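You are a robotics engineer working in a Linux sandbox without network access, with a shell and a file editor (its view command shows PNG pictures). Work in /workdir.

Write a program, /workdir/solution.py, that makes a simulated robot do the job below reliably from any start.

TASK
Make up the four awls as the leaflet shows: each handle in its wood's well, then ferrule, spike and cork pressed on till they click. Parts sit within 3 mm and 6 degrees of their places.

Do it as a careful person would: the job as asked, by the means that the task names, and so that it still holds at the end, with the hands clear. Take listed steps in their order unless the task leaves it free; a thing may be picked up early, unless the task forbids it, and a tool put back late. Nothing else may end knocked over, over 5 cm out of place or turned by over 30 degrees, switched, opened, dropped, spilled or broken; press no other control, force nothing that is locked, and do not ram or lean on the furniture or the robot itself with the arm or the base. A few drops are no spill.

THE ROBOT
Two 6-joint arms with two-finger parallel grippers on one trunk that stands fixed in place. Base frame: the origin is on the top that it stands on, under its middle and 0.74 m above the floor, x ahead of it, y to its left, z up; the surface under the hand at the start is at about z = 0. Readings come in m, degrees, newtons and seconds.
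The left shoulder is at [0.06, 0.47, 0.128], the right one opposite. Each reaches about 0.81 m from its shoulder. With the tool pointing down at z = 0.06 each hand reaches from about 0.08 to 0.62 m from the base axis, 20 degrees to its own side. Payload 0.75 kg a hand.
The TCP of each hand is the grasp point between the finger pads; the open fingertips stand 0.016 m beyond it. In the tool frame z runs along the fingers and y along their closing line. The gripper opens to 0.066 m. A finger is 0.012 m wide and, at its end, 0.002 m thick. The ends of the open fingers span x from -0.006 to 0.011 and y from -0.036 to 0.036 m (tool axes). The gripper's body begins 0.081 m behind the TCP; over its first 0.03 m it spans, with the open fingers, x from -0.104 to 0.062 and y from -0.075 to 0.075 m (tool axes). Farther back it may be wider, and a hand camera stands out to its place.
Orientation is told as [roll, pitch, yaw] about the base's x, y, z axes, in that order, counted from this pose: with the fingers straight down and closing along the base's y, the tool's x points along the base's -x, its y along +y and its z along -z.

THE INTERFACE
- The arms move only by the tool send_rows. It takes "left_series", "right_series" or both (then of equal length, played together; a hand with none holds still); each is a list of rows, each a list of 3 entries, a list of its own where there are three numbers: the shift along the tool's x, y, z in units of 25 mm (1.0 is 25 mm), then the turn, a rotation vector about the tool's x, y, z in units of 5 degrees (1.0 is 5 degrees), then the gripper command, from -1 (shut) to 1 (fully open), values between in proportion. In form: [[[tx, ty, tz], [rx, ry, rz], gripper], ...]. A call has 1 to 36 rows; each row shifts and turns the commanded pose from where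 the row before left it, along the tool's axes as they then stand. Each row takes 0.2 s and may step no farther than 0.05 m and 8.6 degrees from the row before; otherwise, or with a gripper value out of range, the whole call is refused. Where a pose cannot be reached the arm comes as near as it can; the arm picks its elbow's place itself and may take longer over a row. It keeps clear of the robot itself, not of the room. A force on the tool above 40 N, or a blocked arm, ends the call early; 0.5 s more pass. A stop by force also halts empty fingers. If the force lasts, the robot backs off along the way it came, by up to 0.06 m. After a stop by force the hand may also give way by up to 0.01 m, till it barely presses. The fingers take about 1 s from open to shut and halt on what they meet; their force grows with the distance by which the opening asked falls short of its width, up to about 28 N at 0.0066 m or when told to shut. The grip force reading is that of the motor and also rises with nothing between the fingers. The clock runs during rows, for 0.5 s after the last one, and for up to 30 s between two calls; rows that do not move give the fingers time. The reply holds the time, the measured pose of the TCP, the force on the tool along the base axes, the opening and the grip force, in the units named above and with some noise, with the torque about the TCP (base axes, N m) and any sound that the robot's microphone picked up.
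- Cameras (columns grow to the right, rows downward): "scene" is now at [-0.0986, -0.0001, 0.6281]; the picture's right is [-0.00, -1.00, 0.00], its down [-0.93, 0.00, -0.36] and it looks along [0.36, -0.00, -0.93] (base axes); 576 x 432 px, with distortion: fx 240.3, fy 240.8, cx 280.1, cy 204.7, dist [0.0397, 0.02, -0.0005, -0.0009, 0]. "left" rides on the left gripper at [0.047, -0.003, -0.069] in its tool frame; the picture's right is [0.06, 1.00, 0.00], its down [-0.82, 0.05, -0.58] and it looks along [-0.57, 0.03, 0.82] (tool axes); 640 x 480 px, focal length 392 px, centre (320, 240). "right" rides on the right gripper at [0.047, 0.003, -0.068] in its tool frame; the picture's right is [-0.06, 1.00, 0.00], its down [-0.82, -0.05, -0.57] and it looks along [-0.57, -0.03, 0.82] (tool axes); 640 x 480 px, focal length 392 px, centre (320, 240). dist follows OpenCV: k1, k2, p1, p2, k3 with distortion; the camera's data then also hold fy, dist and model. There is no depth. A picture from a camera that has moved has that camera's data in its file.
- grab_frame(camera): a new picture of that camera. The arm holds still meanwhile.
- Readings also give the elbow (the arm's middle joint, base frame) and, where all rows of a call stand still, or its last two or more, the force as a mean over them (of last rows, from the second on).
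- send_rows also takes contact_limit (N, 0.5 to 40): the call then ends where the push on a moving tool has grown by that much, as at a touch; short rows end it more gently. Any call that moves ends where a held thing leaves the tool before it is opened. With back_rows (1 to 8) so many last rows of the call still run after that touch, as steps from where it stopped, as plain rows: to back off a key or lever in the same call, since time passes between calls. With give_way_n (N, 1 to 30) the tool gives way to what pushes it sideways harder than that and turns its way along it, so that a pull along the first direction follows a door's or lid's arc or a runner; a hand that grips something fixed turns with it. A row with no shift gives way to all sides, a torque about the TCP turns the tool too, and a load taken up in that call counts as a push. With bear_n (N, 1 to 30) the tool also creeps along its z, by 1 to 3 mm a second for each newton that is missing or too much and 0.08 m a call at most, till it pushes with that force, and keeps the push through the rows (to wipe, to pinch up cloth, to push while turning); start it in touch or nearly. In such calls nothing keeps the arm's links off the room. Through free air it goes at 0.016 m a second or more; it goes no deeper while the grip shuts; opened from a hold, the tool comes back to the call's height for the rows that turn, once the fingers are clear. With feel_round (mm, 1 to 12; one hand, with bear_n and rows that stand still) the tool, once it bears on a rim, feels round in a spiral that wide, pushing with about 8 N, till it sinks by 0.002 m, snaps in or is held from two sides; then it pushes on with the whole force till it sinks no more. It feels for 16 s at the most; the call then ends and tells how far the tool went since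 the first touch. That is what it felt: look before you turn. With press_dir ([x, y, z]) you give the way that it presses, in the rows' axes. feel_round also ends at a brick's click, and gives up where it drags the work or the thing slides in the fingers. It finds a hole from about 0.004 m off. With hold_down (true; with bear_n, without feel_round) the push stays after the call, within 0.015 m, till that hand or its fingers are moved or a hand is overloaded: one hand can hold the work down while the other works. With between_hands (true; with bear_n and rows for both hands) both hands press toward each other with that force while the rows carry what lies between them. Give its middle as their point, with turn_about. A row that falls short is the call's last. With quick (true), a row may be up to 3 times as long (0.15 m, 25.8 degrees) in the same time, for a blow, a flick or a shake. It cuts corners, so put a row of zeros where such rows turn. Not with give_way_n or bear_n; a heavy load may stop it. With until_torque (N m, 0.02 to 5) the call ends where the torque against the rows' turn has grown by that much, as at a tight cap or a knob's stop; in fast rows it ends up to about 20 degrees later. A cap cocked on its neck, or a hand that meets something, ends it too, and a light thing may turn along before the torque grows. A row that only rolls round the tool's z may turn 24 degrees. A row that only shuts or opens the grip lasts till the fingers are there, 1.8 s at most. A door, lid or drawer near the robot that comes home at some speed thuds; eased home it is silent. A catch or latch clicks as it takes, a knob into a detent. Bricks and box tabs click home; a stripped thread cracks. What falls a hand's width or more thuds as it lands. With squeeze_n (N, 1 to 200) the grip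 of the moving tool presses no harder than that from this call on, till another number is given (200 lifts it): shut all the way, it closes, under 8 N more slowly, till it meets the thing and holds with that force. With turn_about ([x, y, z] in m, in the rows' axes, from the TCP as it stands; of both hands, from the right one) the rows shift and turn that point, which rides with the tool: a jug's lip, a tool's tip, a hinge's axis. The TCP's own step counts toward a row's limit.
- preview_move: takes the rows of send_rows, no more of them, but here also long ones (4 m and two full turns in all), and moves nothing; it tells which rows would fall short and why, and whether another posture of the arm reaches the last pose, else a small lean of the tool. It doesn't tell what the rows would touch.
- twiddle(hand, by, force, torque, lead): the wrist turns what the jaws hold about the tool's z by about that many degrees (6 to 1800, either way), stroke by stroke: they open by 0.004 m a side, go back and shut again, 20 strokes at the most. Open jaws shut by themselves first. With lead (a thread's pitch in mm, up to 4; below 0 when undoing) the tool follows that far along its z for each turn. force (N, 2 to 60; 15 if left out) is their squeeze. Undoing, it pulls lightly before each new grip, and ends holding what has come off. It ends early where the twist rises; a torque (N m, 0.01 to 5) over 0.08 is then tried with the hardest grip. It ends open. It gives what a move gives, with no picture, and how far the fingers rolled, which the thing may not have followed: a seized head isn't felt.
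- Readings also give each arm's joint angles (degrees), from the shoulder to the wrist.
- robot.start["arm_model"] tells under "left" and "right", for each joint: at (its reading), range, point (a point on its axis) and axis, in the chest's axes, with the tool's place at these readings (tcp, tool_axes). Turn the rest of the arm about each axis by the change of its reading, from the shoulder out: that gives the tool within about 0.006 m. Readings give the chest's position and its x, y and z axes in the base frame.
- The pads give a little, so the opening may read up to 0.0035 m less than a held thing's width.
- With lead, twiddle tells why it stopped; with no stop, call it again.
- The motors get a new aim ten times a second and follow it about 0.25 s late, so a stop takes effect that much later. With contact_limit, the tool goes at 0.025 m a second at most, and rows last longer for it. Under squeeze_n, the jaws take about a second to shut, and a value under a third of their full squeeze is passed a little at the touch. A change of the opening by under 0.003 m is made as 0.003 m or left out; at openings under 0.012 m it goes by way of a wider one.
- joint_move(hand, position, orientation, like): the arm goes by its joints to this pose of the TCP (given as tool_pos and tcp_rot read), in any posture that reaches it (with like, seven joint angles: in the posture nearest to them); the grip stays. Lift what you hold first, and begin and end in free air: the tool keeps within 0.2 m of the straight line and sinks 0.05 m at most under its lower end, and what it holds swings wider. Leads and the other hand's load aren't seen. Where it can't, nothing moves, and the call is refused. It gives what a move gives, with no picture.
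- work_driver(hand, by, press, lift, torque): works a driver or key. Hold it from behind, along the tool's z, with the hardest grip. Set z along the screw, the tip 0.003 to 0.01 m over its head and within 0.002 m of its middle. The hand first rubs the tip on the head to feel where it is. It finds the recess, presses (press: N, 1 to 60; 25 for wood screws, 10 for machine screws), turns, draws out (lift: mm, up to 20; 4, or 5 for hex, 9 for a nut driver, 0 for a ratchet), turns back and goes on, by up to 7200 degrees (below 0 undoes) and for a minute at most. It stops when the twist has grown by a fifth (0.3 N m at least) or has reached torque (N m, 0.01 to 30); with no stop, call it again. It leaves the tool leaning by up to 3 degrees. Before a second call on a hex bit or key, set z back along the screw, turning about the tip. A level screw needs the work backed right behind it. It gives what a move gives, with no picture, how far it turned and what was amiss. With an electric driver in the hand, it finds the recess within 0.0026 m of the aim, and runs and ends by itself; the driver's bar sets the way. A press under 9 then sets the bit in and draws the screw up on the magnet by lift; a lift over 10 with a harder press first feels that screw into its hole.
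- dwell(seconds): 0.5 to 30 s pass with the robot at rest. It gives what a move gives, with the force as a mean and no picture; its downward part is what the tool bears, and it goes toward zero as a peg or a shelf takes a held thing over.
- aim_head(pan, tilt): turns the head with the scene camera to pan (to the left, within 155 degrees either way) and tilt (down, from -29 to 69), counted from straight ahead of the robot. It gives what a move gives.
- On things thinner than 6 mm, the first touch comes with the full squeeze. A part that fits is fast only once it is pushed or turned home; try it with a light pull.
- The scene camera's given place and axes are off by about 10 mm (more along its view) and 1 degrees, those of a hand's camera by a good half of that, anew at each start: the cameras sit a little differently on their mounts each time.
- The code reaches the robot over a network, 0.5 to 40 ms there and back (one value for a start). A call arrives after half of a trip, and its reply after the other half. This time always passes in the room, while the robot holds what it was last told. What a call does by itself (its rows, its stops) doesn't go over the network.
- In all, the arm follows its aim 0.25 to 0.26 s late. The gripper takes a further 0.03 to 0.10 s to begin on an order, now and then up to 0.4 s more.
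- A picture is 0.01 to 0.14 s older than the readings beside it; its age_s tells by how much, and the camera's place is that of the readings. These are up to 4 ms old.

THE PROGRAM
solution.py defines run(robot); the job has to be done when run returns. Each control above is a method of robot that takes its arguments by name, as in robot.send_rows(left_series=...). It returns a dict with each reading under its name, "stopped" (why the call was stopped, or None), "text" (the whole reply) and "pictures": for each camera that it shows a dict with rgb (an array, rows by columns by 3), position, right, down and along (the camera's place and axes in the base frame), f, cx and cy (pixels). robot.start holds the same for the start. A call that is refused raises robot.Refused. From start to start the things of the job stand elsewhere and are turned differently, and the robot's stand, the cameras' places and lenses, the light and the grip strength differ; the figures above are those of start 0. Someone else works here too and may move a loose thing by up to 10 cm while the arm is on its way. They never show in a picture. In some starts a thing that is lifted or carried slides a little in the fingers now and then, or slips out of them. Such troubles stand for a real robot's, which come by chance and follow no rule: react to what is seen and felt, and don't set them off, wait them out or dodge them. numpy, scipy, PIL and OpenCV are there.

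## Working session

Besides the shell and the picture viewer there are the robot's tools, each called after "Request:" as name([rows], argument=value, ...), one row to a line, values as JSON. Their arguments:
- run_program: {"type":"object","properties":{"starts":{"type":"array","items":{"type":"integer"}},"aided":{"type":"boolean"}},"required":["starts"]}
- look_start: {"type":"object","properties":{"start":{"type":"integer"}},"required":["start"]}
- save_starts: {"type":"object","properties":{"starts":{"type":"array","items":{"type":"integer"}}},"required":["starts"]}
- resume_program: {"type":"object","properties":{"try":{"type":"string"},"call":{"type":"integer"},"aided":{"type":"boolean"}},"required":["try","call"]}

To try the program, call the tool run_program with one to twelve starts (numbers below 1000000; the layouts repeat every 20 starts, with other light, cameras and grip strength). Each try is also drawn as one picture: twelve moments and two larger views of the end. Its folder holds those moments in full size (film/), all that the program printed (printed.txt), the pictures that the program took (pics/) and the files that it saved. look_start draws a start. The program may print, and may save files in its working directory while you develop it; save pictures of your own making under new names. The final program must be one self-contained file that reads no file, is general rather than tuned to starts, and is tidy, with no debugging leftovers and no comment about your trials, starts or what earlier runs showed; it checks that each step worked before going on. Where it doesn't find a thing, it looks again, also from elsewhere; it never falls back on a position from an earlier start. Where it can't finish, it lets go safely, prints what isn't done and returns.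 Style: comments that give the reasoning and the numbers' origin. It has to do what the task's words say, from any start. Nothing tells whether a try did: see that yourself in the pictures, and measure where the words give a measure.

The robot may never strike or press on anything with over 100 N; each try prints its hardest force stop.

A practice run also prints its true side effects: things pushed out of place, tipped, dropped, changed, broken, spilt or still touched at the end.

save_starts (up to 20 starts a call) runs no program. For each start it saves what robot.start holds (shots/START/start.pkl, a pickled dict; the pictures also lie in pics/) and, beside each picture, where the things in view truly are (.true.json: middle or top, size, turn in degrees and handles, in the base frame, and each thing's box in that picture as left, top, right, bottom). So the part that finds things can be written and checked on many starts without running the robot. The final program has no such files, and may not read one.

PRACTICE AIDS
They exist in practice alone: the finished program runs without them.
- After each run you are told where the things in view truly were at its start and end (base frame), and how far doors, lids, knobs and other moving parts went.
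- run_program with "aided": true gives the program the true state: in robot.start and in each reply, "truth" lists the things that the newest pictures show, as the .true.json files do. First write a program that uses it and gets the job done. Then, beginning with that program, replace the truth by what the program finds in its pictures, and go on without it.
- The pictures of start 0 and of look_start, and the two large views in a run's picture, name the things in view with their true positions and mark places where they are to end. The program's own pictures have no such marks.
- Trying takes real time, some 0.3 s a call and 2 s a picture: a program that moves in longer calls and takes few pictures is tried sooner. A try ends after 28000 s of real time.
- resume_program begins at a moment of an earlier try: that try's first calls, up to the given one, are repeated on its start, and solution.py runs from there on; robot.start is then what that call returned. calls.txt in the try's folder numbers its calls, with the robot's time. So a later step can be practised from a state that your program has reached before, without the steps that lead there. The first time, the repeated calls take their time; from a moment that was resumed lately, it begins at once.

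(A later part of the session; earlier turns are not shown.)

```bash
cd /workdir && cat src/e_*.py src/f_*.py
```

```text
# ---------------------------------------------------------------- obstacles and paths

def edge_points(corners, pairs, spacing):
    return np.vstack([segment(corners[a], corners[b], int(length(corners[a] - corners[b]) / spacing) + 2, 0, 1)[0]
                      for a, b in pairs])


BOX_EDGES = [(a, a + bit) for bit in (1, 2, 4) for a in range(8) if not a & bit]
# The gripper's body as the robot's description gives it, taken 70 mm deep.
PALM = Convex(box_corners((-0.104, -0.075, -0.151), (0.062, 0.075, -0.081)))
PALM_POINTS = np.unique(edge_points(PALM.corners, BOX_EDGES, 0.035).round(5), axis=0)
# A finger as a wedge from its tip to the body; y counts from the pad.
FINGER = Convex(np.array([[x, y, z] for xs, ys, z in (((-3, 9), (0, 2), 16.4), ((-38, 28), (0, 44), -81))
                          for x in xs for y in ys]) * MM)
FINGER_POINTS = np.unique(edge_points(FINGER.corners, [(0, 4), (1, 5), (2, 6), (3, 7)], 0.012).round(5), axis=0)


class Room:
    """Everything that an arm can run into: solids (bodies made of convex pieces) and balls."""

    def __init__(self, arms, fixtures, parts):
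        self.arms, self.fixtures, self.parts = arms, fixtures, parts

    @property
    def solids(self):
        return self.fixtures + [part for part in self.parts if not len(part.kind.balls)]

    @staticmethod
    def links(arm, q):
        """Balls along the forearm, at the wrist and round the camera: centres and radii."""
        _, elbow, wrist = arm.chain.frames(q + arm.errors[:6])
        centres = [elbow + (wrist - elbow) * k for k in np.linspace(0, 1, 7)]
        centres += [apply(arm.pose_at(q), p) for p in ([0, 0, -0.16], [0.056, 0, -0.082])]
        return np.stack(centres, -2), np.r_[np.full(8, 0.055), 0.022]

    def robot_balls(self, arm, other_arm=True):
        """The head's mast, the arms' bases and the other arm, as (x, y, z, radius)."""
        balls = [[0, 0, 0.015, 0.055]] + [[-0.13 * z, 0, z, 0.048] for z in np.arange(0.05, 0.6, 0.04)]
        for other in self.arms:
            balls += [[*other.chain.shoulder[:2], z, radius] for z, radius in ((-0.03, 0.115), (0.05, 0.075), (0.12, 0.08))]
            if other is not arm and other_arm:
                balls += [*np.column_stack(self.links(other, other.q)), [*apply(other.hand.T, [-0.02, 0, -0.08]), 0.14]]
        return np.array(balls)

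    def outer_points(self, arm, T, opening, load):
        """Balls on the fingers, the palm (which counts as 5 mm larger) and the load: centres and radii."""
        fingers = np.vstack([(FINGER_POINTS + [0, opening / 2, 0]) * [1, side, 1] for side in (1, -1)])
        own = np.vstack([np.c_[fingers, np.zeros(len(fingers))], np.c_[PALM_POINTS, np.full(len(PALM_POINTS), 5 * MM)], load])
        return apply(T, own[:, :3]), own[:, 3]

    def clearance(self, arm, q, opening, skip=(), landing=False):
        """The least distance between the arm, at each of these angles, and anything but skip. A landing is
        planned ahead: the other arm will have made way, and fingers and load may near the table."""
        T = arm.pose_at(q)
        balls = np.vstack([self.robot_balls(arm, not landing)]
                          + [part.balls(part.world) for part in self.parts if part not in skip and part is not arm.held])
        load = arm.held.balls(arm.held.T) if arm.held and not landing else np.zeros((0, 4))
        own, links = self.outer_points(arm, T, opening, load), self.links(arm, q)
        points, radii = np.concatenate([own[0], links[0]], 1), np.r_[own[1], links[1]]
        gaps = [(points[..., 2] - radii)[:, 2 * len(FINGER_POINTS) if landing else 0:]]
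        for body in self.solids:
            if body not in skip:
                local = apply(inverse(body.world), points)
                gaps += [solid.distance(local) - radii for solid in body.shape.solids]
        rounded = slice(len(own[1]) - len(load), None)
        between = length(points[:, rounded, None] - balls[:, :3]) - radii[rounded, None] - balls[:, 3]
        local = apply(inverse(T), balls[:, :3])
        local[..., 1] = np.abs(local[..., 1])
        gaps += [between.min(1), PALM.distance(local) - balls[:, 3] - 5 * MM,
                 FINGER.distance(local - [0, opening / 2, 0]) - balls[:, 3]]
        return np.min([gap.min(1) for gap in gaps], axis=0)

    def route(self, arm, goal):
        """Corners of a path to the goal angles. Swinging the shoulder back lifts the hand nearly straight
        up and is possible in any posture, so paths rise that way, cross over and come down again."""
        def raised(q, angle):
            return q - np.array([0, min(angle * DEG, q[1] - arm.LOW[1]), 0, 0, 0, 0])

        def tightness(corners):
            """By how much the path falls short of 25 mm clearance, and of a height at which it passes over
            any loose thing (0.1 m at most) that has not been seen; near its ends, less will do."""
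            q = np.vstack([np.linspace(a, b, int(np.abs(b - a).max() / (1.5 * DEG)) + 2) for a, b in zip(corners, corners[1:])])
            T, gap = arm.pose_at(q), self.clearance(arm, q, arm.opening)
            points, radii = self.outer_points(arm, T, arm.opening, arm.held.balls(arm.held.T) if arm.held else np.zeros((0, 4)))
            height, tcp = (points[..., 2] - radii).min(1), T[:, :3, 3]
            wanted = np.min([gap[end] + 0.15 * length(tcp - tcp[end]) for end in (0, -1)], axis=0)
            lofty = np.min([height[end] + length((tcp - tcp[end])[:, :2]) for end in (0, -1)], axis=0)
            return max((np.minimum(wanted, 0.025) - gap).max(), (np.minimum(lofty, 0.11) - height).max() / 2)

        rises = sorted(((a, b) for a in (0, 6, 13, 22, 34) for b in (0, 6, 13, 22, 34)), key=sum)
        routes = [[raised(arm.q, a), raised(goal, b)] for a, b in rises]
        drawn_in = [np.r_[q[0], np.radians([-25, 110]), (arm.q[3:] + goal[3:]) / 2] for q in (arm.q, goal)]
        routes += [[raised(arm.q, a), *drawn_in, raised(goal, b)] for a, b in rises if a and b]
        best = None
        for corners in routes:
            corners = [arm.q] + [b for a, b in zip([arm.q, *corners], [*corners, goal]) if np.abs(b - a).max() > 1e-6]
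            short = tightness(corners) if len(corners) > 1 else 0
            if best is None or short < best[0] - 1 * MM:
                best = short, corners[1:]
            if short < 2 * MM:
                break
        if best[0] > 12 * MM:
            raise Setback("there was no free path")
        return best[1]

    def travel(self, arm, goal):
        """Takes the hand to a pose by a free path, after the other arm has made way."""
        for other in self.arms:
            if other is not arm and np.abs(other.q - self.home(other)).max() > 8 * DEG:
                self.park(other)
        arm.correct(None)
        arm.swing(self.route(arm, arm.solve(goal)) or [arm.q])

    @staticmethod
    def home(arm):
        """Drawn in before its own shoulder, clear of the other arm's work and of the head's view."""
        return arm.chain.solve(pose(arm.chain.shoulder + [0.2, 0, 0.14], attitude(0, 0)))

    def park(self, arm):
        arm.correct(None)
        arm.swing(self.route(arm, self.home(arm)) or [arm.q])
        if not arm.in_step:
            arm.get_in_step()


# ---------------------------------------------------------------- finding things

class Kind:
    """What a sort of thing is like. Measures are given in mm along its axis, from its foot.

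    colour: the middle and half the range of what Backdrop measures on it. areas: the least and the
    most that it covers in a view (square mm). balls: (station, radius) of balls that cover it.
    lying: the height of its foot's middle and the slope of its axis (degrees) when on its side.
    station, width: where it is gripped, and the opening that is read there. entry, home: the height
    over the handle's foot at which its foot meets the awl (or the well), and at which it is seated.
    play: how nearly it has to be lined up, about a third of what its chamfers forgive."""

    def __init__(self, name, shape, colour, areas, balls=(), lying=None, station=0, width=0, entry=0, home=0, play=0):
        self.name, self.shape, self.colour, self.areas, self.lying = name, shape, np.array(colour), areas, lying
        self.balls = np.array([[0, 0, s, r] for s, r in balls]).reshape(-1, 4) * MM
        self.station, self.width, self.entry, self.home, self.play = np.array([station, width, entry, home, play]) * MM
        self.middle = np.vstack(shape.pieces).mean(0)
        self.opening = self.width + 0.014  # on the way to it and from it

    def fits(self, opening):
        """Whether shut fingers that read this opening can have it between them."""
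        return abs(opening - self.width) < min(2.5 * MM, self.width / 2)

    def on_side(self, place, azimuth):
        """Lying on the table with its middle over a place and its top toward the azimuth."""
        R = about(Z, azimuth) @ about(Y, (90 - self.lying[1]) * DEG)
        return pose([*(place - R @ self.middle)[:2], self.lying[0] * MM], R)

    def rests(self, picture, pixel):
        """The ways in which it can rest on the table with its middle at a pixel: first those in
        which it is laid out, then those in which it may end after a fall."""
        place = picture.on_level(pixel, self.middle[2]) * [1, 1, 0]
        if self is HOLDER:
            return [[pose(place, about(Z, a)) for a in np.radians(np.arange(-90, 90, 8))]]
        azimuths = np.radians(np.arange(0, 360 if self is HANDLES else 180, 4 if self is SPIKES else 18))
        lying = [self.on_side(picture.on_level(pixel, self.lying[0] * MM), a) for a in azimuths]
        return [lying] if self is SPIKES else [lying, [pose(place)]] if self is CORKS else [[pose(place)], lying]


HANDLES = Kind("handle", HANDLE, [(0, 0.5, 0), (0.8, 0.4, 0.5)], (500, 9000),
               [(12, 18.5), (28, 18.5), (44, 14.5), (60, 13), (74, 9)], (17, -4), 75, 11.5, 24, 0, 1.2)
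FERRULES = Kind("ferrule", FERRULE, [(-0.15, 0.33, -0.4), (0.37, 0.08, 0.24)], (50, 900), [(7, 10.5)], (8.4, 0), 9, 15.8, 80, 66, 0.45)
SPIKES = Kind("spike", SPIKE, [(0, 0.2, 0), (1, 0.2, 0.2)], (100, 900), [(s, 4) for s in range(2, 92, 8)], (2.5, 0), 40, 3.7, 80, 56, 0.45)
CORKS = Kind("cork", CORK, [(0.54, 0.34, -0.24), (0.26, 0.08, 0.08)], (120, 1300), [(6, 10.5), (18, 10)], (8.7, -2), 16, 14.6, 148, 133, 0.9)
HOLDER = Kind("spike block", BLOCK, [(0.55, 0.38, -0.28), (0.3, 0.12, 0.12)], (4500, 20000))
WOODS = {"BLACKWOOD": (-0.7, 0.21, -0.02), "BOXWOOD": (0.54, 0.37, -0.57), "PADAUK": (0.25, 0.9, -0.2), "PURPLEHEART": (-0.22, 0.63, 0.37)}
TABLE_LO, TABLE_HI = np.array([-0.1, -0.5]), np.array([0.68, 0.56])  # the part of the table that the arms reach


class Part(Body):
    """A thing of the job. Its parent is the hand that holds it, or the block or handle that it sits in."""

    def __init__(self, kind, T, parent=None):
        super().__init__(kind.shape, T, parent)
        self.kind, self.wood, self.seated, self.clicked = kind, None, False, False
        self.range = 0  # how far off the camera was that placed it

    @property
    def middle(self):
        return apply(self.world, self.kind.middle)

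    @property
    def upright(self):
        return self.world[2, 2] > np.cos(20 * DEG)

    def balls(self, T):
        return np.c_[apply(T, self.kind.balls[:, :3]), self.kind.balls[:, 3]]

    def attach(self, parent):
        T, self.parent = self.world, parent
        self.world = T

    def settle(self):
        """Puts it exactly on the table, standing or lying."""
        if self.upright:
            self.T = pose(self.middle * [1, 1, 0], about(Z, azimuth_of(self.T[:3, 0])))
        else:
            self.T = self.kind.on_side(self.middle, azimuth_of(self.T[:3, 2]))

    def fit_on_table(self, picture, blockers):
        """Lays its outline on the picture's edges; lying, it is tried both ways round."""
        guesses, results = [self.T], []
        if not self.upright and self.kind in (CORKS, SPIKES):
            guesses.append(self.kind.on_side(self.middle, azimuth_of(-self.T[:3, 2])))
        for self.T in guesses:
            doubt = spread([4, 4, 0.6], [0.5, 0.5, 10])
            if not self.upright:
                doubt = spread([4, 4, 0.6], [5, 5 if self.kind is HANDLES else 1.5, 12], about(Z, azimuth_of(self.T[:3, 2])))
            scale = picture.f * MM / length(self.middle - picture.eye)  # pixels per mm
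            reaches = (10,) * (self.kind is HOLDER) + (max(4, 2 * scale), 3, 2, 2)
            results.append((fit([(picture, self)], [(self, self.T, doubt)], blockers, reaches)[0][0], self.T))
        quality, self.T = max(results, key=lambda result: result[0].closeness)
        self.settle()
        return quality


class Backdrop:
    """Sorts a picture's pixels into bare table, known bodies, and what stands out from the table."""

    def __init__(self, picture, bodies, balls):
        self.picture = picture
        grid = np.stack(np.meshgrid(*[np.arange(1.5, n, 4) for n in picture.size]), -1)
        spots = picture.on_level(grid.reshape(-1, 2), 0)
        rays = unit(picture.rays(grid.reshape(-1, 2)))
        free = (rays[:, 2] < -0.35) & ((spots[:, :2] > TABLE_LO) & (spots[:, :2] < TABLE_HI)).all(1)
        for *centre, radius in balls:
            free &= length(np.cross(rays, centre - picture.eye)) > radius
        for body in bodies:
            free[free] = ~body.hides(picture.eye, spots[free])
        free = cv2.erode(free.reshape(grid.shape[:2]).astype(np.uint8), np.ones((3, 3), np.uint8))
        self.free = cv2.resize(free, tuple(picture.size), interpolation=cv2.INTER_NEAREST)
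        # Brightness of red, and red and blue against green, as logarithms: shadows leave the last two alone.
        shade = np.log(cv2.GaussianBlur(picture.rgb, (0, 0), 0.8) + 10)
        colour = shade[..., [0, 0, 2]] - shade[..., 1:2] * np.float32([0, 1, 1])
        self.colour = colour - (np.median(colour[self.free > 0][::7], 0) if self.free.any() else 0)
        dark = np.clip(-self.colour[..., 0] - 0.4, 0, 0.3) / 4  # blackwood has little colour
        self.thing = np.clip((length(self.colour[..., 1:]) + dark - 0.06) / 0.14, 0, 1).astype(np.float32)

    def window(self, shape, T, margin):
        pixels, depth = self.picture.project(apply(T, np.vstack(shape.pieces)))
        corner = np.floor(pixels.min(0)).astype(int) - margin
        return corner, np.ceil(pixels.max(0)).astype(int) + margin - corner

    def crop(self, image, corner, size):
        return cv2.warpAffine(image, np.c_[np.eye(2), -corner], tuple(size), flags=cv2.INTER_NEAREST)

    def match(self, shape, T, reach):
        """Slides the silhouette over the picture. The score is how much it covers of things, less how
        much there is of them in a rim around it. Returns the best score and the pose for it."""
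        corner, size = self.window(shape, T, 6)
        inside = self.picture.silhouette(shape, T, corner, size)
        rim = cv2.dilate(inside, np.ones((11, 11), np.uint8)) - cv2.dilate(inside, np.ones((3, 3), np.uint8))
        free = self.crop(self.free, corner - reach, size + 2 * reach).astype(np.float32)
        thing = self.crop(self.thing, corner - reach, size + 2 * reach) * free
        (inner, seen), (outer, rim_seen) = [[cv2.matchTemplate(image, mask.astype(np.float32), cv2.TM_CCORR) / mask.sum()
                                             for image in (thing, free)] for mask in (inside, rim)]
        score = inner / np.maximum(seen, 0.75) - outer / np.maximum(rim_seen, 0.3) - 0.1 * (1 - seen)
        _, best, _, at = cv2.minMaxLoc(score)
        middle = apply(T, np.vstack(shape.pieces).mean(0))
        return best, shifted(T, self.picture.on_level(self.picture.project(middle)[0] + at - reach, middle[2]) - middle)

    def within(self, body):
        """The share of the body that is in view, how much of that stands out, and its colour."""
        corner, size = self.window(body.shape, body.world, 2)
        if size.max() > 2000:
            return 0, 0, np.zeros(3)
        inside = self.picture.silhouette(body.shape, body.world, corner, size) > 0
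        seen = inside & (self.crop(self.free, corner, size) > 0)
        if not seen.any():
            return 0, 0, np.zeros(3)
        return seen.sum() / inside.sum(), self.crop(self.thing, corner, size)[seen].mean(), np.median(self.crop(self.colour, corner, size)[seen], 0)

    def explain(self, body):
        mask = self.picture.silhouette(body.shape, body.world, np.zeros(2), self.picture.size)
        self.free[cv2.dilate(mask, np.ones((5, 5), np.uint8)) > 0] = 0

    def blobs(self):
        """Middles, half sizes (pixels) and areas (square mm, across the line of sight) of what stands out."""
        mask = cv2.morphologyEx(((self.thing > 0.7) & (self.free > 0)).astype(np.uint8), cv2.MORPH_OPEN, np.ones((3, 3), np.uint8))
        _, _, stats, middles = cv2.connectedComponentsWithStats(mask)
        for box, middle in zip(stats[1:], middles[1:]):
            place = self.picture.on_level(middle, 0.01)
            area = box[4] * (self.picture.project(place)[1] / self.picture.f / MM) ** 2
            if area > 50 and self.in_range(place if area < 1000 else self.picture.on_level(middle, 0.035), self.picture.eye):
                yield middle, box[2:4] // 2, area

    @staticmethod
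    def in_range(places, eye):
        """Small parts are told apart up to 0.45 m away, and looking down by 35 degrees or more."""
        return length(places - eye) < min(0.45, eye[2] / np.sin(35 * DEG))

    def recognise(self, kind, guesses, reach, blockers, keen):
        """Tries these poses for a thing. Returns a merit and the thing, if silhouette, colour and edges
        agree. The mat's own pale flecks score up to 0.7 as small parts."""
        score, T = max((self.match(kind.shape, T, reach) for T in guesses), key=lambda result: result[0])
        part = Part(kind, T)
        seen, _, colour = self.within(part)
        small = kind in (FERRULES, CORKS)
        if score < (0.68 if small else 0.55) or seen < (0.65 if keen else 0.9 if small else 0.8):
            return 0, None
        if (np.abs(colour - kind.colour[0]) > 1.8 * kind.colour[1]).any():
            return 0, None
        quality = part.fit_on_table(self.picture, blockers)
        if kind is HANDLES:  # light changes the brightness more than the hue
            misfit, part.wood = min((length((colour - WOODS[wood]) * [0.5, 1, 1]), wood) for wood in WOODS)
            if misfit > 0.3:
                return 0, None
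        part.range = length(part.middle - self.picture.eye)
        part.dbg = (score, seen, colour, quality)  #D
        return (score + quality.closeness, part) if quality.share > 0.6 and score + quality.share > 1.45 else (0, None)

    def discover(self, kinds, blockers, keen):
        """The things that explain the blobs. The largest go first, since they may touch smaller ones.
        A keen look also allows for things that have fallen over or are partly hidden."""
        found, tried = [], []
        while len(tried) < 30:
            fresh = [blob for blob in self.blobs() if all(length(blob[0] - other) > 2 for other in tried)]
            if not fresh:
                break
            pixel, half, area = max(fresh, key=lambda blob: blob[2])
            tried.append(pixel)
            best, thing = 0, None
            for kind in kinds:
                if kind.areas[0] < area < kind.areas[1] and (thing is None or thing.kind is CORKS):
                    for fallen, guesses in enumerate(kind.rests(self.picture, pixel)):
                        if not fallen or (keen and best < 1.6):
                            merit, part = self.recognise(kind, guesses, 4 + half // 2, blockers + found, keen)
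                            if merit - 0.25 * fallen > max(best, 1.1):
                                best, thing = merit - 0.25 * fallen, part
            if thing:
                found.append(thing)
                self.explain(thing)
        return found


def lettering(word, size):
    ink = cv2.putText(np.zeros((120, 900), np.uint8), word, (10, 90), cv2.FONT_HERSHEY_SIMPLEX, 3, 255, 12)
    x, y, width, height = cv2.boundingRect(ink)
    return cv2.resize(ink[y:y + height, x:x + width].astype(np.float32), size, interpolation=cv2.INTER_AREA)


def read_labels(picture, rack, blockers):
    """For each well, how like each wood's name its label is; zeros where the label is not in clear view."""
    likeness = np.zeros((4, 4))
    x, y = np.meshgrid(*[np.arange(half - 0.8 * MM, 0.8 * MM - half, -0.25 * MM) for half in LABEL_HALF], indexing="ij")
    for k, well in enumerate(WELLS):
        points = apply(rack.T, well + np.c_[x.ravel() + LABEL_AT[0], y.ravel(), 0 * x.ravel()])
        pixels, depth = picture.project(points)
        if picture.inside(pixels).all() and depth.max() < 0.36 and not any(b.hides(picture.eye, points[::7]).any() for b in blockers):
            grey = picture.sample(pixels.reshape(*x.shape, 2)).mean(2)
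            ink = np.clip(1 - grey / np.percentile(grey, 85), 0, 1)
            columns, rows = (np.flatnonzero(inked >= 0.4 * inked.max()) for inked in (ink.max(0), ink.mean(1)))
            ink = cv2.GaussianBlur(ink[rows[0]:rows[-1] + 1, columns[0]:columns[-1] + 1], (0, 0), 1)
            for j, word in enumerate(WOODS):
                model = cv2.GaussianBlur(lettering(word, ink.shape[::-1]), (0, 0), 2)
                likeness[k, j] = cv2.matchTemplate(ink, model, cv2.TM_CCOEFF_NORMED)[0, 0]
    return likeness


def find_rack(picture):
    """The rack and the leaflet behind it, roughly, from the head's picture: the rack is the bar of pale
    wood that best fills a box of its size. Returns None if there is none."""
    cell = 2 * MM
    x, y = np.meshgrid(np.arange(0.6, 0.05, -cell), np.arange(0.45, -0.45, -cell), indexing="ij")
    shade = np.log(picture.sample(picture.project(np.stack([x, y, 0 * x + RACK_HEIGHT], -1))[0]) + 8)
    red, green, _ = np.moveaxis(shade - np.median(shade, (0, 1)), -1, 0)
    wood = np.clip((red - green) / 0.4, 0, 1) * np.clip(red / 0.6, 0, 1)
    down, across = (np.mgrid[:185, :185] - 92) * cell
    results = []
    for yaw in np.radians(np.arange(-20, 21, 2)):
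        beyond = np.maximum(np.abs(across * np.cos(yaw) - down * np.sin(yaw)) - 0.145, np.abs(across * np.sin(yaw) + down * np.cos(yaw)) - 0.04)
        inside, rim = beyond < 0, (beyond >= 0) & (beyond < 0.02)
        _, score, _, (u, v) = cv2.minMaxLoc(cv2.filter2D(wood, -1, inside / inside.sum() - rim / rim.sum()))
        results.append((score, pose([x[v, u], y[v, u], RACK_HEIGHT], about(Z, yaw))))
    score, T = max(results, key=lambda result: result[0])
    rack = Body(RACK, T)
    rack.T = picture.search(rack, [], 10, [T @ pose([0.012, 0, 0], about(Z, a * DEG)) for a in (-2, 0, 2)], blur=1.2)[1]
    leaflet = Body(LEAFLET, pose([0.16, 0, -RACK_HEIGHT]), rack)
    sure, leaflet.world = picture.search(leaflet, [], 50, [leaflet.world @ pose(R=about(Z, a * DEG)) for a in range(-8, 9, 2)], blur=2)
    for body in (rack, leaflet):
        level = body.world.copy()
        level[2, 3] = RACK_HEIGHT if body is rack else 0
        fit([(picture, body)], [(body, level, spread([20, 20, 0.1], [0.1, 0.1, 3]))], [], (6, 4, 3, 2, 2) if body is leaflet else (3, 2, 2))
    return (rack.T, leaflet.T) if score > 0.3 and sure > 0.5 else None
```

```bash
cd /workdir && cat src/g_*.py src/h_*.py
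```

```text
# ---------------------------------------------------------------- what is on the table

def grid(*axes):
    return np.stack(np.meshgrid(*axes, indexing="ij"), -1).reshape(-1, len(axes))


class Bench:
    """What is known of the table, and the looking that keeps it up to date."""

    def __init__(self, robot):
        self.robot, self.calibration, self.parts = robot, Calibration(), []
        self.arms = [Arm(robot, side, self.calibration) for side in ("left", "right")]
        self.rack = self.calibration.rack
        self.leaflet = Body(LEAFLET, np.eye(4), self.rack)
        self.room = Room(self.arms, [], self.parts)
        self.woods = []  # as the wells' labels name them
        self.last_place = {}  # for each kind, where one was last missed
        self.spike_dropped = False

    def of_kind(self, kind):
        return [part for part in self.parts if part.kind is kind]

    def riders(self, body):
        """The parts that are this body or ride on it."""
        return [part for part in self.parts if part.rides_on(body)]

    def company(self, base):
        """The awl that a part is put on, with all that is on it: the fingers have to come close to those."""
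        return self.riders(base) if getattr(base, "kind", None) is HANDLES else []

    def blockers(self, arm):
        return [arm.hand] + self.room.fixtures + self.parts

    def socket(self, handle):
        """The pose, on the rack, of a handle that stands in its wood's well."""
        return pose(WELLS[self.woods.index(handle.wood)] - UP * HANDLES.entry)

    def forget(self, part):
        self.last_place[part.kind] = part.middle
        note('forget', part.kind.name, part.middle / MM)  #D
        for rider in self.riders(part):
            self.parts.remove(rider)

    # ---- getting to know the robot and the rack

    def prepare(self):
        for arm in self.arms:  # straight back toward the shoulder is safe whatever stands ahead
            arm.slide(arm.chain.shoulder + 0.24 * heading(arm.q[0]) + 0.15 * UP - arm.hand.T[:3, 3], free=False, step=0.03)
            arm.get_in_step()
            self.room.park(arm)
        for pan, tilt in ((0, 60), (0, 68), (15, 55), (-15, 55), (0, 45)):
            self.robot.aim_head(pan=pan, tilt=tilt)
            shot = self.robot.grab_frame(camera="scene")["pictures"]["scene"]
            found = find_rack(Picture(shot, Body(None, camera_pose(shot))))
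            if found:
                break
        else:
            raise Setback("the rack and the leaflet were not found")
        self.calibration.place_rack(found[0])
        self.leaflet.T = found[1]
        self.room.fixtures += [self.rack, self.leaflet, Body(WALLS, pose(found[1][:3, 3] * [1, 0, 1]), self.rack)]
        likeness = sum(self.calibrate(arm) for arm in self.arms)
        orders = sorted((likeness[range(4), order].sum(), order) for order in permutations(range(4)))
        if orders[-1][0] - orders[-2][0] < 0.5:
            raise Setback("the labels could not be read")
        self.woods = [list(WOODS)[k] for k in orders[-1][1]]
        note('woods', self.woods, 'rack', self.calibration.x[24:] * [1e3, 1e3, 1e3, 57.3], 'leaflet', self.leaflet.T[:3, 3] / MM)  #D

    def calibrate(self, arm):
        """Finds the fingers in the hand's camera, then views the rack from postures as unlike each other
        as can be. Returns what the labels look like in those views."""
        for azimuth, lean in ((0, 0), (-30, -20), (-60, 0), (20, -20)):
            self.room.travel(arm, pose(arm.chain.shoulder + [0.2, 0, 0.14], attitude(arm.outward * azimuth * DEG, lean * DEG)))
            if arm.find_fingers(arm.picture()):
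                break
        else:
            raise Setback("the fingers were not found in the hand's picture")
        azimuth, lean, distance, along = grid(np.arange(-110, 31, 14), np.arange(-30, 41, 10), (0.22, 0.26, 0.3, 0.34), (0, 0.05, 0.1)).T
        R = attitude(arm.outward * azimuth * DEG, lean * DEG)
        sight = R @ unit(arm.camera.T[:3, 2] - 0.25 * arm.camera.T[:3, 1])  # passes clear of the fingertips
        target = apply(self.rack.T, np.outer(arm.outward * along, [0, 1, 0]) - [0.01, 0, 0])
        T = pose(target - sight * distance[:, None] - R @ arm.camera.T[:3, 3], R)
        q = arm.solve(T)
        usable = (arm.spare(q).min(1) > 3 * DEG) & (T[:, 2, 3] > 0.16) & (sight[:, 2] < -0.5)
        usable[usable] = self.room.clearance(arm, q[usable], arm.WIDEST, landing=True) > 0.05
        novelty, likeness, seen = np.minimum(1, 1.2 - np.abs(lean) / 60), np.zeros((4, 4)), 0
        for _ in range(14):
            k = np.where(usable, novelty - 3 * distance - along, -np.inf).argmax()
            novelty = np.minimum(novelty if seen else 1, length(q - q[k]))
            usable[k] = False
            self.room.travel(arm, T[k])
            picture = arm.picture()
            before = arm.hand.T  #D
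            if self.calibration.update(arm, picture, [arm.hand]):
                likeness += read_labels(picture, self.rack, [arm.hand])
                seen += 1
            note('cal', arm.side, seen, azimuth[k], lean[k], distance[k], twist_to(before, arm.hand.T) * TW)  #D
            if seen == 7:
                break
        if seen < 3:
            raise Setback("the rack was not found in the hand's pictures")
        return likeness

    # ---- looking

    def look(self, arm):
        """A picture from where the hand is. If it shows the rack, that corrects the hand's pose."""
        picture = arm.picture()
        before = arm.hand.T  #D
        ok = self.calibration.update(arm, picture, self.blockers(arm))
        note('look', arm.side, ok, twist_to(before, arm.hand.T) * TW)  #D
        return picture

    def refit(self, body, picture, arm, expected, doubt, reaches=(6, 4, 3, 2, 2), least=25):
        """Fits a body together with the parts that ride on it. A poor fit leaves the body where it was.
        Returns the share of its outline that was found, or None if too little of it is in view."""
        kept = body.T
        views = [(picture, part) for part in [body] + [part for part in self.parts if part.parent is body]]
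        quality, _ = fit(views, [(body, expected, doubt)], self.blockers(arm), reaches)
        share = quality[0].share if quality[0].count >= least * quality[0].share > 0 else None
        if share is None or share < 0.55:
            body.T = kept
        return share

    def notice(self, arm, picture, keen):
        """Brings the loose things up to date with a picture. Returns those that it shows."""
        self.refit(self.leaflet, picture, arm, self.leaflet.world, spread([3, 4, 0.01], [0.01, 0.01, 0.5]), (12, 6, 3, 2), 40)
        loose = [part for part in self.parts if part.parent is None]
        shown = []
        for block in self.of_kind(HOLDER):
            share = self.see_block(arm, picture, block)
            if share is not None and share > 0.7:
                shown.append(block)
        known = [arm.hand] + self.room.fixtures + [part for part in self.parts if part.parent or part in shown]
        backdrop = Backdrop(picture, known, self.room.robot_balls(arm))
        for part in loose:
            seen, stands_out, _ = backdrop.within(part)
            if seen > 0.5 and stands_out < 0.25 and backdrop.in_range(part.middle, picture.eye):
                self.forget(part)
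        kinds = (HOLDER, HANDLES, CORKS, FERRULES) + (SPIKES,) * self.spike_dropped
        return shown + [self.enter(part) for part in backdrop.discover(kinds, known, keen)]

    def enter(self, new):
        """Adds a thing that was seen, or takes it for a known one. A nearer view counts for more."""
        for old in [part for part in self.parts if part.parent is None]:
            apart = length(old.middle - new.middle)
            same = old.kind is new.kind and (old.kind is HOLDER or (old.wood == new.wood and (old.wood or apart < 0.014)))
            if same or (apart < 0.014 and new.range > old.range):
                if same and (new.range < old.range + 0.08 or apart > 0.014):
                    if new.kind is HOLDER and old.T[:3, 0] @ new.T[:3, 0] < 0:
                        new.T = new.T @ pose(R=about(Z, np.pi))
                    old.T, old.range = new.T, new.range
                return old
            if apart < 0.014:
                self.forget(old)
        self.parts.append(new)
        note('new', new.kind.name, new.wood, new.middle / MM, new.upright, np.r_[new.dbg[0], new.dbg[1], new.dbg[3]])  #D
        if new.kind is HOLDER:  # whether a hole holds a spike shows when the fingers shut on it
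            self.parts += [Part(SPIKES, pose(hole), new) for hole in BLOCK_HOLES]
        return new

    def see_block(self, arm, picture, block):
        scale = picture.f * MM / length(block.middle - picture.eye)
        share = self.refit(block, picture, arm, block.T, spread([3, 3, 0.5], [0.2, 0.2, 2]), (max(6, 4 * scale), 6, 4, 3, 2, 2), 20)
        block.settle()
        return share

    def see_awl(self, arm, picture, handle):
        """A handle has about a millimetre of play in its well."""
        socket = self.rack.T @ self.socket(handle)
        return self.refit(handle, picture, arm, pose(socket[:3, 3], rotation_onto(handle.world[:3, 2], UP) @ handle.world[:3, :3]),
                          spread([0.8, 0.8, 0.3], [1, 1, 5]), (8, 5, 3, 2, 2))

    def see_base(self, arm, picture, base):
        return self.see_block(arm, picture, base) if base.kind is HOLDER else self.see_awl(arm, picture, base)

    def see(self, arm, part, far):
        """Looks at a part that the hand is coming for, and from afar also at what is around it."""
        picture = self.look(arm)
        if far:
            self.notice(arm, picture, keen=True)
        if part not in self.parts:
            raise Setback(f"the {part.kind.name} was gone")
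        if part.parent is None:
            kept, blockers = part.T, self.blockers(arm)
            if far:
                part.T = picture.search(part, blockers, 6 * MM * picture.f / length(part.middle - picture.eye))[1]
            share = part.fit_on_table(picture, blockers).share
            part.range = 0.2
        elif part.kind is HANDLES:
            share = self.see_awl(arm, picture, part)
        else:
            base = self.see_base(arm, picture, part.parent)
            share = self.refit(part, picture, arm, part.world, spread([0.4, 0.4, 0.7], [1, 1, 1]))
            note('base', base)  #D
        note('see', part.kind.name, share)  #D
        if share is not None and share < 0.5:
            self.forget(part)
            raise Setback(f"the {part.kind.name} was not seen")

    def see_held(self, arm, picture):
        """Fits the part between the fingers. It can only shift between the pads and turn about their
        closing line; if it is not where it was, it is sought further down and turned."""
        part, axes = arm.held, arm.hand.T[:3, :3]
        pad = apply(arm.hand.T, PAD)
        before = part.world  #D

        def refit(shift, tilt):
            return self.refit(part, picture, arm, part.world, spread([shift, 0.4, shift], [0.6, tilt, 0.6], axes, pad - part.world[:3, 3]))

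        kept, share = part.T, refit(0.8, 1.5)
        if share is not None and share < 0.7:
            first, part.T = part.T, kept
            guesses = [pose(pad - UP * sunk * MM, turn(axes[:, 1] * angle * DEG)) @ pose(-pad) @ part.world
                       for sunk in range(-3, 13, 3) for angle in range(-24, 25, 4)]
            part.world = picture.search(part, self.blockers(arm), 12, guesses, blur=2)[1]
            again = refit(2, 4) or 0
            note('held searched', share, again)  #D
            if again < share + 0.1:
                part.T = first
            share = max(share, again)
        note('held', share, twist_to(before, part.world) * TW)  #D
        return share

    def search(self, enough, near=None):
        """Takes one view after another, each showing most of what has been seen least, until enough()."""
        cells = np.pad(grid(np.arange(-0.05, 0.63, 0.03), np.arange(-0.47, 0.53, 0.03)), ((0, 0), (0, 1)), constant_values=0.008)
        weights = np.exp(-(length(cells - self.rack.T[:3, 3]) / 0.45) ** 2)
        if near is not None:
            weights = 0.05 * weights + np.exp(-(length((cells - near)[:, :2]) / 0.12) ** 2)
        views = [view for arm in self.arms for view in self.views(arm, cells)]
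        shows = np.array([seen for _, _, seen in views], float)
        for count in range(45):
            if enough():
                return True
            effort = np.array([np.abs(arm.solve(T) - arm.q).max() for arm, T, _ in views])
            k = (shows @ weights / (2.5 + effort)).argmax()
            arm, T, seen = views[k]
            weights[seen] *= 0.04
            shows[k] = 0
            arm.set_opening(arm.WIDEST, wait=False)
            self.room.travel(arm, T)
            self.notice(arm, self.look(arm), keen=near is not None or count >= 10)
        return enough()

    def views(self, arm, cells):
        """Poses from which a hand can look down on the table, and the cells that each shows."""
        radius, bearing, swing, lean = grid((0.2, 0.3, 0.4, 0.5), np.arange(-72, 5, 15), np.arange(-120, 121, 40), (-25, 0)).T
        bearing = arm.outward * bearing * DEG
        T = pose(arm.chain.shoulder * [1, 1, 0] + radius[:, None] * heading(bearing) + 0.22 * UP, attitude(bearing + swing * DEG, lean * DEG))
        T = T[arm.spare(arm.solve(T)).min(1) > 0]
        T = T[self.room.clearance(arm, arm.solve(T), arm.WIDEST, landing=True) > 0.04]
        fingers, bases = finger_shape(0.05), self.room.robot_balls(arm, False)
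        for hand in T:
            camera = hand @ arm.camera.T
            local = apply(inverse(camera), cells)
            seen = (np.abs(local[:, :2]) < local[:, 2:] * [0.72, 0.52]).all(1) & Backdrop.in_range(cells, camera[:3, 3])
            seen &= (length(cells[:, None] - bases[:, :3]) > bases[:, 3]).all(1)
            for body in [Body(fingers, hand)] + self.room.solids:
                seen[seen] = ~body.hides(camera[:3, 3], cells[seen])
            yield arm, hand, seen


# ---------------------------------------------------------------- planning grips

# The point of the pads that meets a part's axis: 4 mm from the tips, which then clear the table
# when they take a lying cork. The tips' own corners follow.
PAD = np.array([3, 0, 12]) * MM
TIP_CORNERS = np.array([[-2, 0, 16.4], [8, 0, 16.4]]) * MM
SLANTS = np.radians(np.arange(-100, 101, 5))  # of the fingers against a part's axis
HOVER = 5 * MM  # a part is lined up this far above where it enters
RELAY = 3.5  # the cost of setting a part down and taking it again


class Stop(Body):
    """A place for a part: its pose there, in the frame of what it then sits in, and whether it is to stay."""

    def __init__(self, kind, T, parent=None, final=False):
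        super().__init__(kind.shape, T, parent)
        self.depth, self.final = kind.entry - kind.home if parent else 0, final

    @property
    def mouth(self):
        """Where the part's foot enters."""
        return apply(self.world, UP * self.depth)


def holds(station, slants=SLANTS, point=PAD):
    """Tool poses, in a part's frame, that put a point of the tool on its axis."""
    R = attitude(0, slants)
    return pose(station * UP - (R @ np.asarray(point)[..., None])[..., 0], R)


def way_back(T):
    """The empty hand comes and goes midway between straight up and the camera's line of sight, so
    that the place stays in view."""
    return unit(UP + T[..., :3, :3] @ [0.57, 0, -0.82])


def way_in(T):
    """From where a held part comes to hover over its place; it stays short of the next awl."""
    return 0.045 * UP + 0.025 * unit(T[..., :3, :3] @ [0.57, 0, -0.82]) * [1, 1, 0]


class Planner:
    """Chooses arm, grip and way for a part. Most parts go straight to their awl. Where no arm reaches
    both places, or a lying part points the wrong way, it is set down in between and taken again."""

    def __init__(self, bench):
        self.bench, self.room, self.arms = bench, bench.room, bench.arms

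    def rate(self, arm, kind, stop, hold, opening, skip):
        """For each hold: the cost of the best tool pose that gives it at the stop, and that pose."""
        upright = stop.world[2, 2] > 0.9
        spins = np.radians(np.arange(0, 360, 10) if upright else [0, 180])
        T = stop.world @ pose(R=about(Z, spins)) @ hold[:, None]
        T[..., 2, 3] += np.maximum(0, 0.8 * MM - apply(T, TIP_CORNERS)[..., 2].min(-1))
        lean = np.arctan2(-T[..., 2, 0], -T[..., 2, 2])
        rise = (stop.depth + HOVER) * UP
        way = np.stack([T] + [shifted(T, d) for d in (0.03 * way_back(T), 0.09 * way_back(T), rise, rise + way_in(T))])
        q = arm.solve(way)
        spare = arm.spare(q).min(0)
        usable = (spare.min(-1) > 0) & (np.ptp(q, axis=0).max(-1) < 45 * DEG) & (lean > -62 * DEG) & (lean < 66 * DEG)
        cost = 1.5 * (np.maximum(0, 1 - spare / (12 * DEG)) ** 2).sum(-1) + 0.2 * (q[0, ..., 5] / 2) ** 2
        cost += (lean / ((35 if stop.parent else 55) * DEG)) ** 2
        cost[~usable] = np.inf
        if usable.any():
            gap = self.room.clearance(arm, q[:, usable].reshape(-1, 6), opening, skip, landing=True).reshape(len(way), -1).min(0)
            cost[usable] += np.where(gap > 1 * MM, 3 * np.maximum(0, 1 - gap / 0.016) ** 2, np.inf)
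            eyes = apply(way[1:3, usable].reshape(-1, 4, 4), arm.camera.T[:3, 3])
            target = apply(stop.world, kind.middle if stop.parent is None else UP * max(stop.depth + 2 * MM, kind.middle[2]))
            for body in self.room.fixtures + self.bench.parts:
                if body not in skip and length(body.world[:3, 3] - target) < 0.25:
                    cost[usable] += body.hides(target, eyes).reshape(2, -1).sum(0)
        best = cost.argmin(1)
        return cost.min(1), T[np.arange(len(hold)), best]

    def rate_stop(self, arm, part, stop, hold=None):
        kind = part.kind
        skip = self.bench.company(stop.parent) + [part]
        return self.rate(arm, kind, stop, holds(kind.station) if hold is None else hold, kind.opening, skip)

    def resting(self, part):
        """The stop at which a part is now."""
        return Stop(part.kind, part.T, part.parent)

    def relays(self, part, goals):
        """Where a part may be set down on its way: a spike in another handle or the block, the others on free table."""
        kind = part.kind
        if kind is SPIKES:
            stops = [Stop(kind, pose(UP * kind.home), handle) for handle in self.bench.of_kind(HANDLES) if handle.seated]
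            stops += [Stop(kind, pose(hole), block) for block in self.bench.of_kind(HOLDER) for hole in BLOCK_HOLES]
            taken = self.bench.of_kind(SPIKES) + goals
            return [stop for stop in stops if all(length(stop.world[:3, 3] - other.world[:3, 3]) > 0.015 for other in taken)]
        spots = np.pad(grid(np.arange(0.1, 0.46, 0.025), np.arange(-0.35, 0.36, 0.025)), ((0, 0), (0, 1)))
        balls = np.vstack([self.room.robot_balls(None, False)] + [other.balls(other.world) for other in self.bench.parts if other is not part])
        free = (length(spots[:, None, :2] - balls[:, :2]) - balls[:, 3]).min(1)
        for body in self.room.solids:
            free = np.min([free] + [solid.distance(apply(inverse(body.world), spots + 0.015 * UP)) for solid in body.shape.solids], axis=0)
        stops = []
        for wish in ([0.18, 0, 0], [0.18, 0, 0], [0.22, 0, 0], [0.22, 0.1, 0], [0.22, -0.1, 0], [0.27, 0.25, 0], [0.27, -0.25, 0]):
            k = (length(spots - wish) + 4 * np.maximum(0, 0.06 - free) + 9 * (free < 0.03)).argmin()
            if free[k] >= 0.03:
                stops.append(Stop(kind, pose(spots[k])))
                if kind is CORKS:
                    stops += [Stop(kind, kind.on_side(spots[k], a)) for a in np.radians(np.arange(0, 360, 30))]
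                free = np.minimum(free, length(spots - spots[k]) - 0.01)
        return stops

    def onward(self, part, goals, relays):
        """The cost that remains once the part is at each stop, and once it is in each hold of each arm."""
        costs = np.array([[self.rate_stop(arm, part, stop)[0] for arm in self.arms] for stop in goals + relays])
        remains = np.r_[np.zeros(len(goals)), np.full(len(relays), np.inf)]
        for _ in range(3):
            in_hand = (costs + remains[:, None, None]).min(0)
            remains[len(goals):] = RELAY + (costs[len(goals):] + in_hand).min((1, 2), initial=np.inf)
        return remains, in_hand

    def choose_grip(self, tasks, shun):
        """tasks: groups of like parts, with their goals. Returns the cheapest: part, goals, arm and tool
        pose. shun tells what to add for a part, an arm and tool poses, since such a grip has failed."""
        best, rated = (np.inf,), {}
        for relayed in (False, True):
            for parts, goals in tasks:
                if not relayed or best[0] > RELAY + 1:
                    _, in_hand = self.onward(parts[0], goals, self.relays(parts[0], goals) if relayed else [])
                    for part in parts:
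                        for arm, rest in zip(self.arms, in_hand):
                            if not relayed:
                                rated[part, arm] = self.rate_stop(arm, part, self.resting(part))
                            cost, T = rated[part, arm]
                            total = cost + rest + shun(part, arm, T)
                            if total.min() < best[0]:
                                best = total.min(), part, goals, arm, T[total.argmin()]
                                note_best = (relayed, SLANTS[total.argmin()] / DEG, cost[total.argmin()])  #D
        if len(best) == 1:
            raise Setback("no grip was within reach")
        note('plan', best[1].kind.name, best[1].middle / MM, best[3].side, '%.2f' % best[0], np.array(note_best))  #D
        return best[1:]

    def choose_stop(self, arm, goals):
        """Where the held part goes next, and the tool's pose there."""
        part = arm.held
        hold = inverse(part.T)
        hold = pose(R=about(Z, np.pi / 2 - azimuth_of(hold[:3, 1]))) @ hold
        options = [(*self.rate_stop(arm, part, stop, hold[None]), stop) for stop in goals]
        if min([cost[0] for cost, _, _ in options], default=np.inf) > RELAY + 0.5:
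            relays = self.relays(part, goals)
            remains = self.onward(part, goals, relays)[0][len(goals):] if goals else np.zeros(len(relays))
            for stop, rest in zip(relays, remains):
                cost, T = self.rate_stop(arm, part, stop, hold[None])
                options.append((cost + min(rest, 50), T, stop))
        cost, T, stop = min(options, key=lambda option: option[0][0], default=([np.inf], None, None))
        if cost[0] == np.inf:
            raise Setback("there was no place within reach for the " + part.kind.name)
        note('stop', stop.final, stop.world[:3, 3] / MM, stop.world[:3, 2], '%.2f' % cost[0], 'q', arm.solve(T[0]) / DEG)  #D
        return stop, T[0]

    def choose_press(self, part, shun):
        """The arm, tool pose, point of the tool and opening for pressing a part home. The pads alone would
        slip: so the fingertips bear on a ferrule's rim (astride the tenon) or on a cork's top, and a
        spike is pinched where it tapers."""
        kind, slants = part.kind, SLANTS[np.abs(SLANTS) < 60 * DEG]
        point = np.outer(3 + 4 * np.tanh(slants / (3 * DEG)), [MM, 0, 0]) + TIP_CORNERS[0] * UP  # the tips' lower edge
        station, opening = kind.shape.height + 1 * MM, 13.2 * MM if kind is FERRULES else 4 * MM
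        if kind is SPIKES:
            point, station, opening = np.tile(PAD, (len(slants), 1)), 83 * MM, kind.opening
        stop, options = Stop(kind, pose(UP * kind.home), part.parent), []
        stop.depth = 0
        for arm in self.arms:
            cost, T = self.rate(arm, kind, stop, holds(station, slants, point), opening, self.bench.company(part.parent))
            cost += shun(part, arm, T) + 0.3 * np.abs(arm.solve(T) - arm.q).max(1)
            options.append((cost.min(), arm, T[cost.argmin()], point[cost.argmin()], opening))
            note('press plan', arm.side, cost.min(), slants[cost.argmin()] / DEG)  #D
        best = min(options, key=lambda option: option[0])
        if best[0] == np.inf:
            raise Setback(f"the {kind.name} could not be reached for pressing")
        return best[1:]
```

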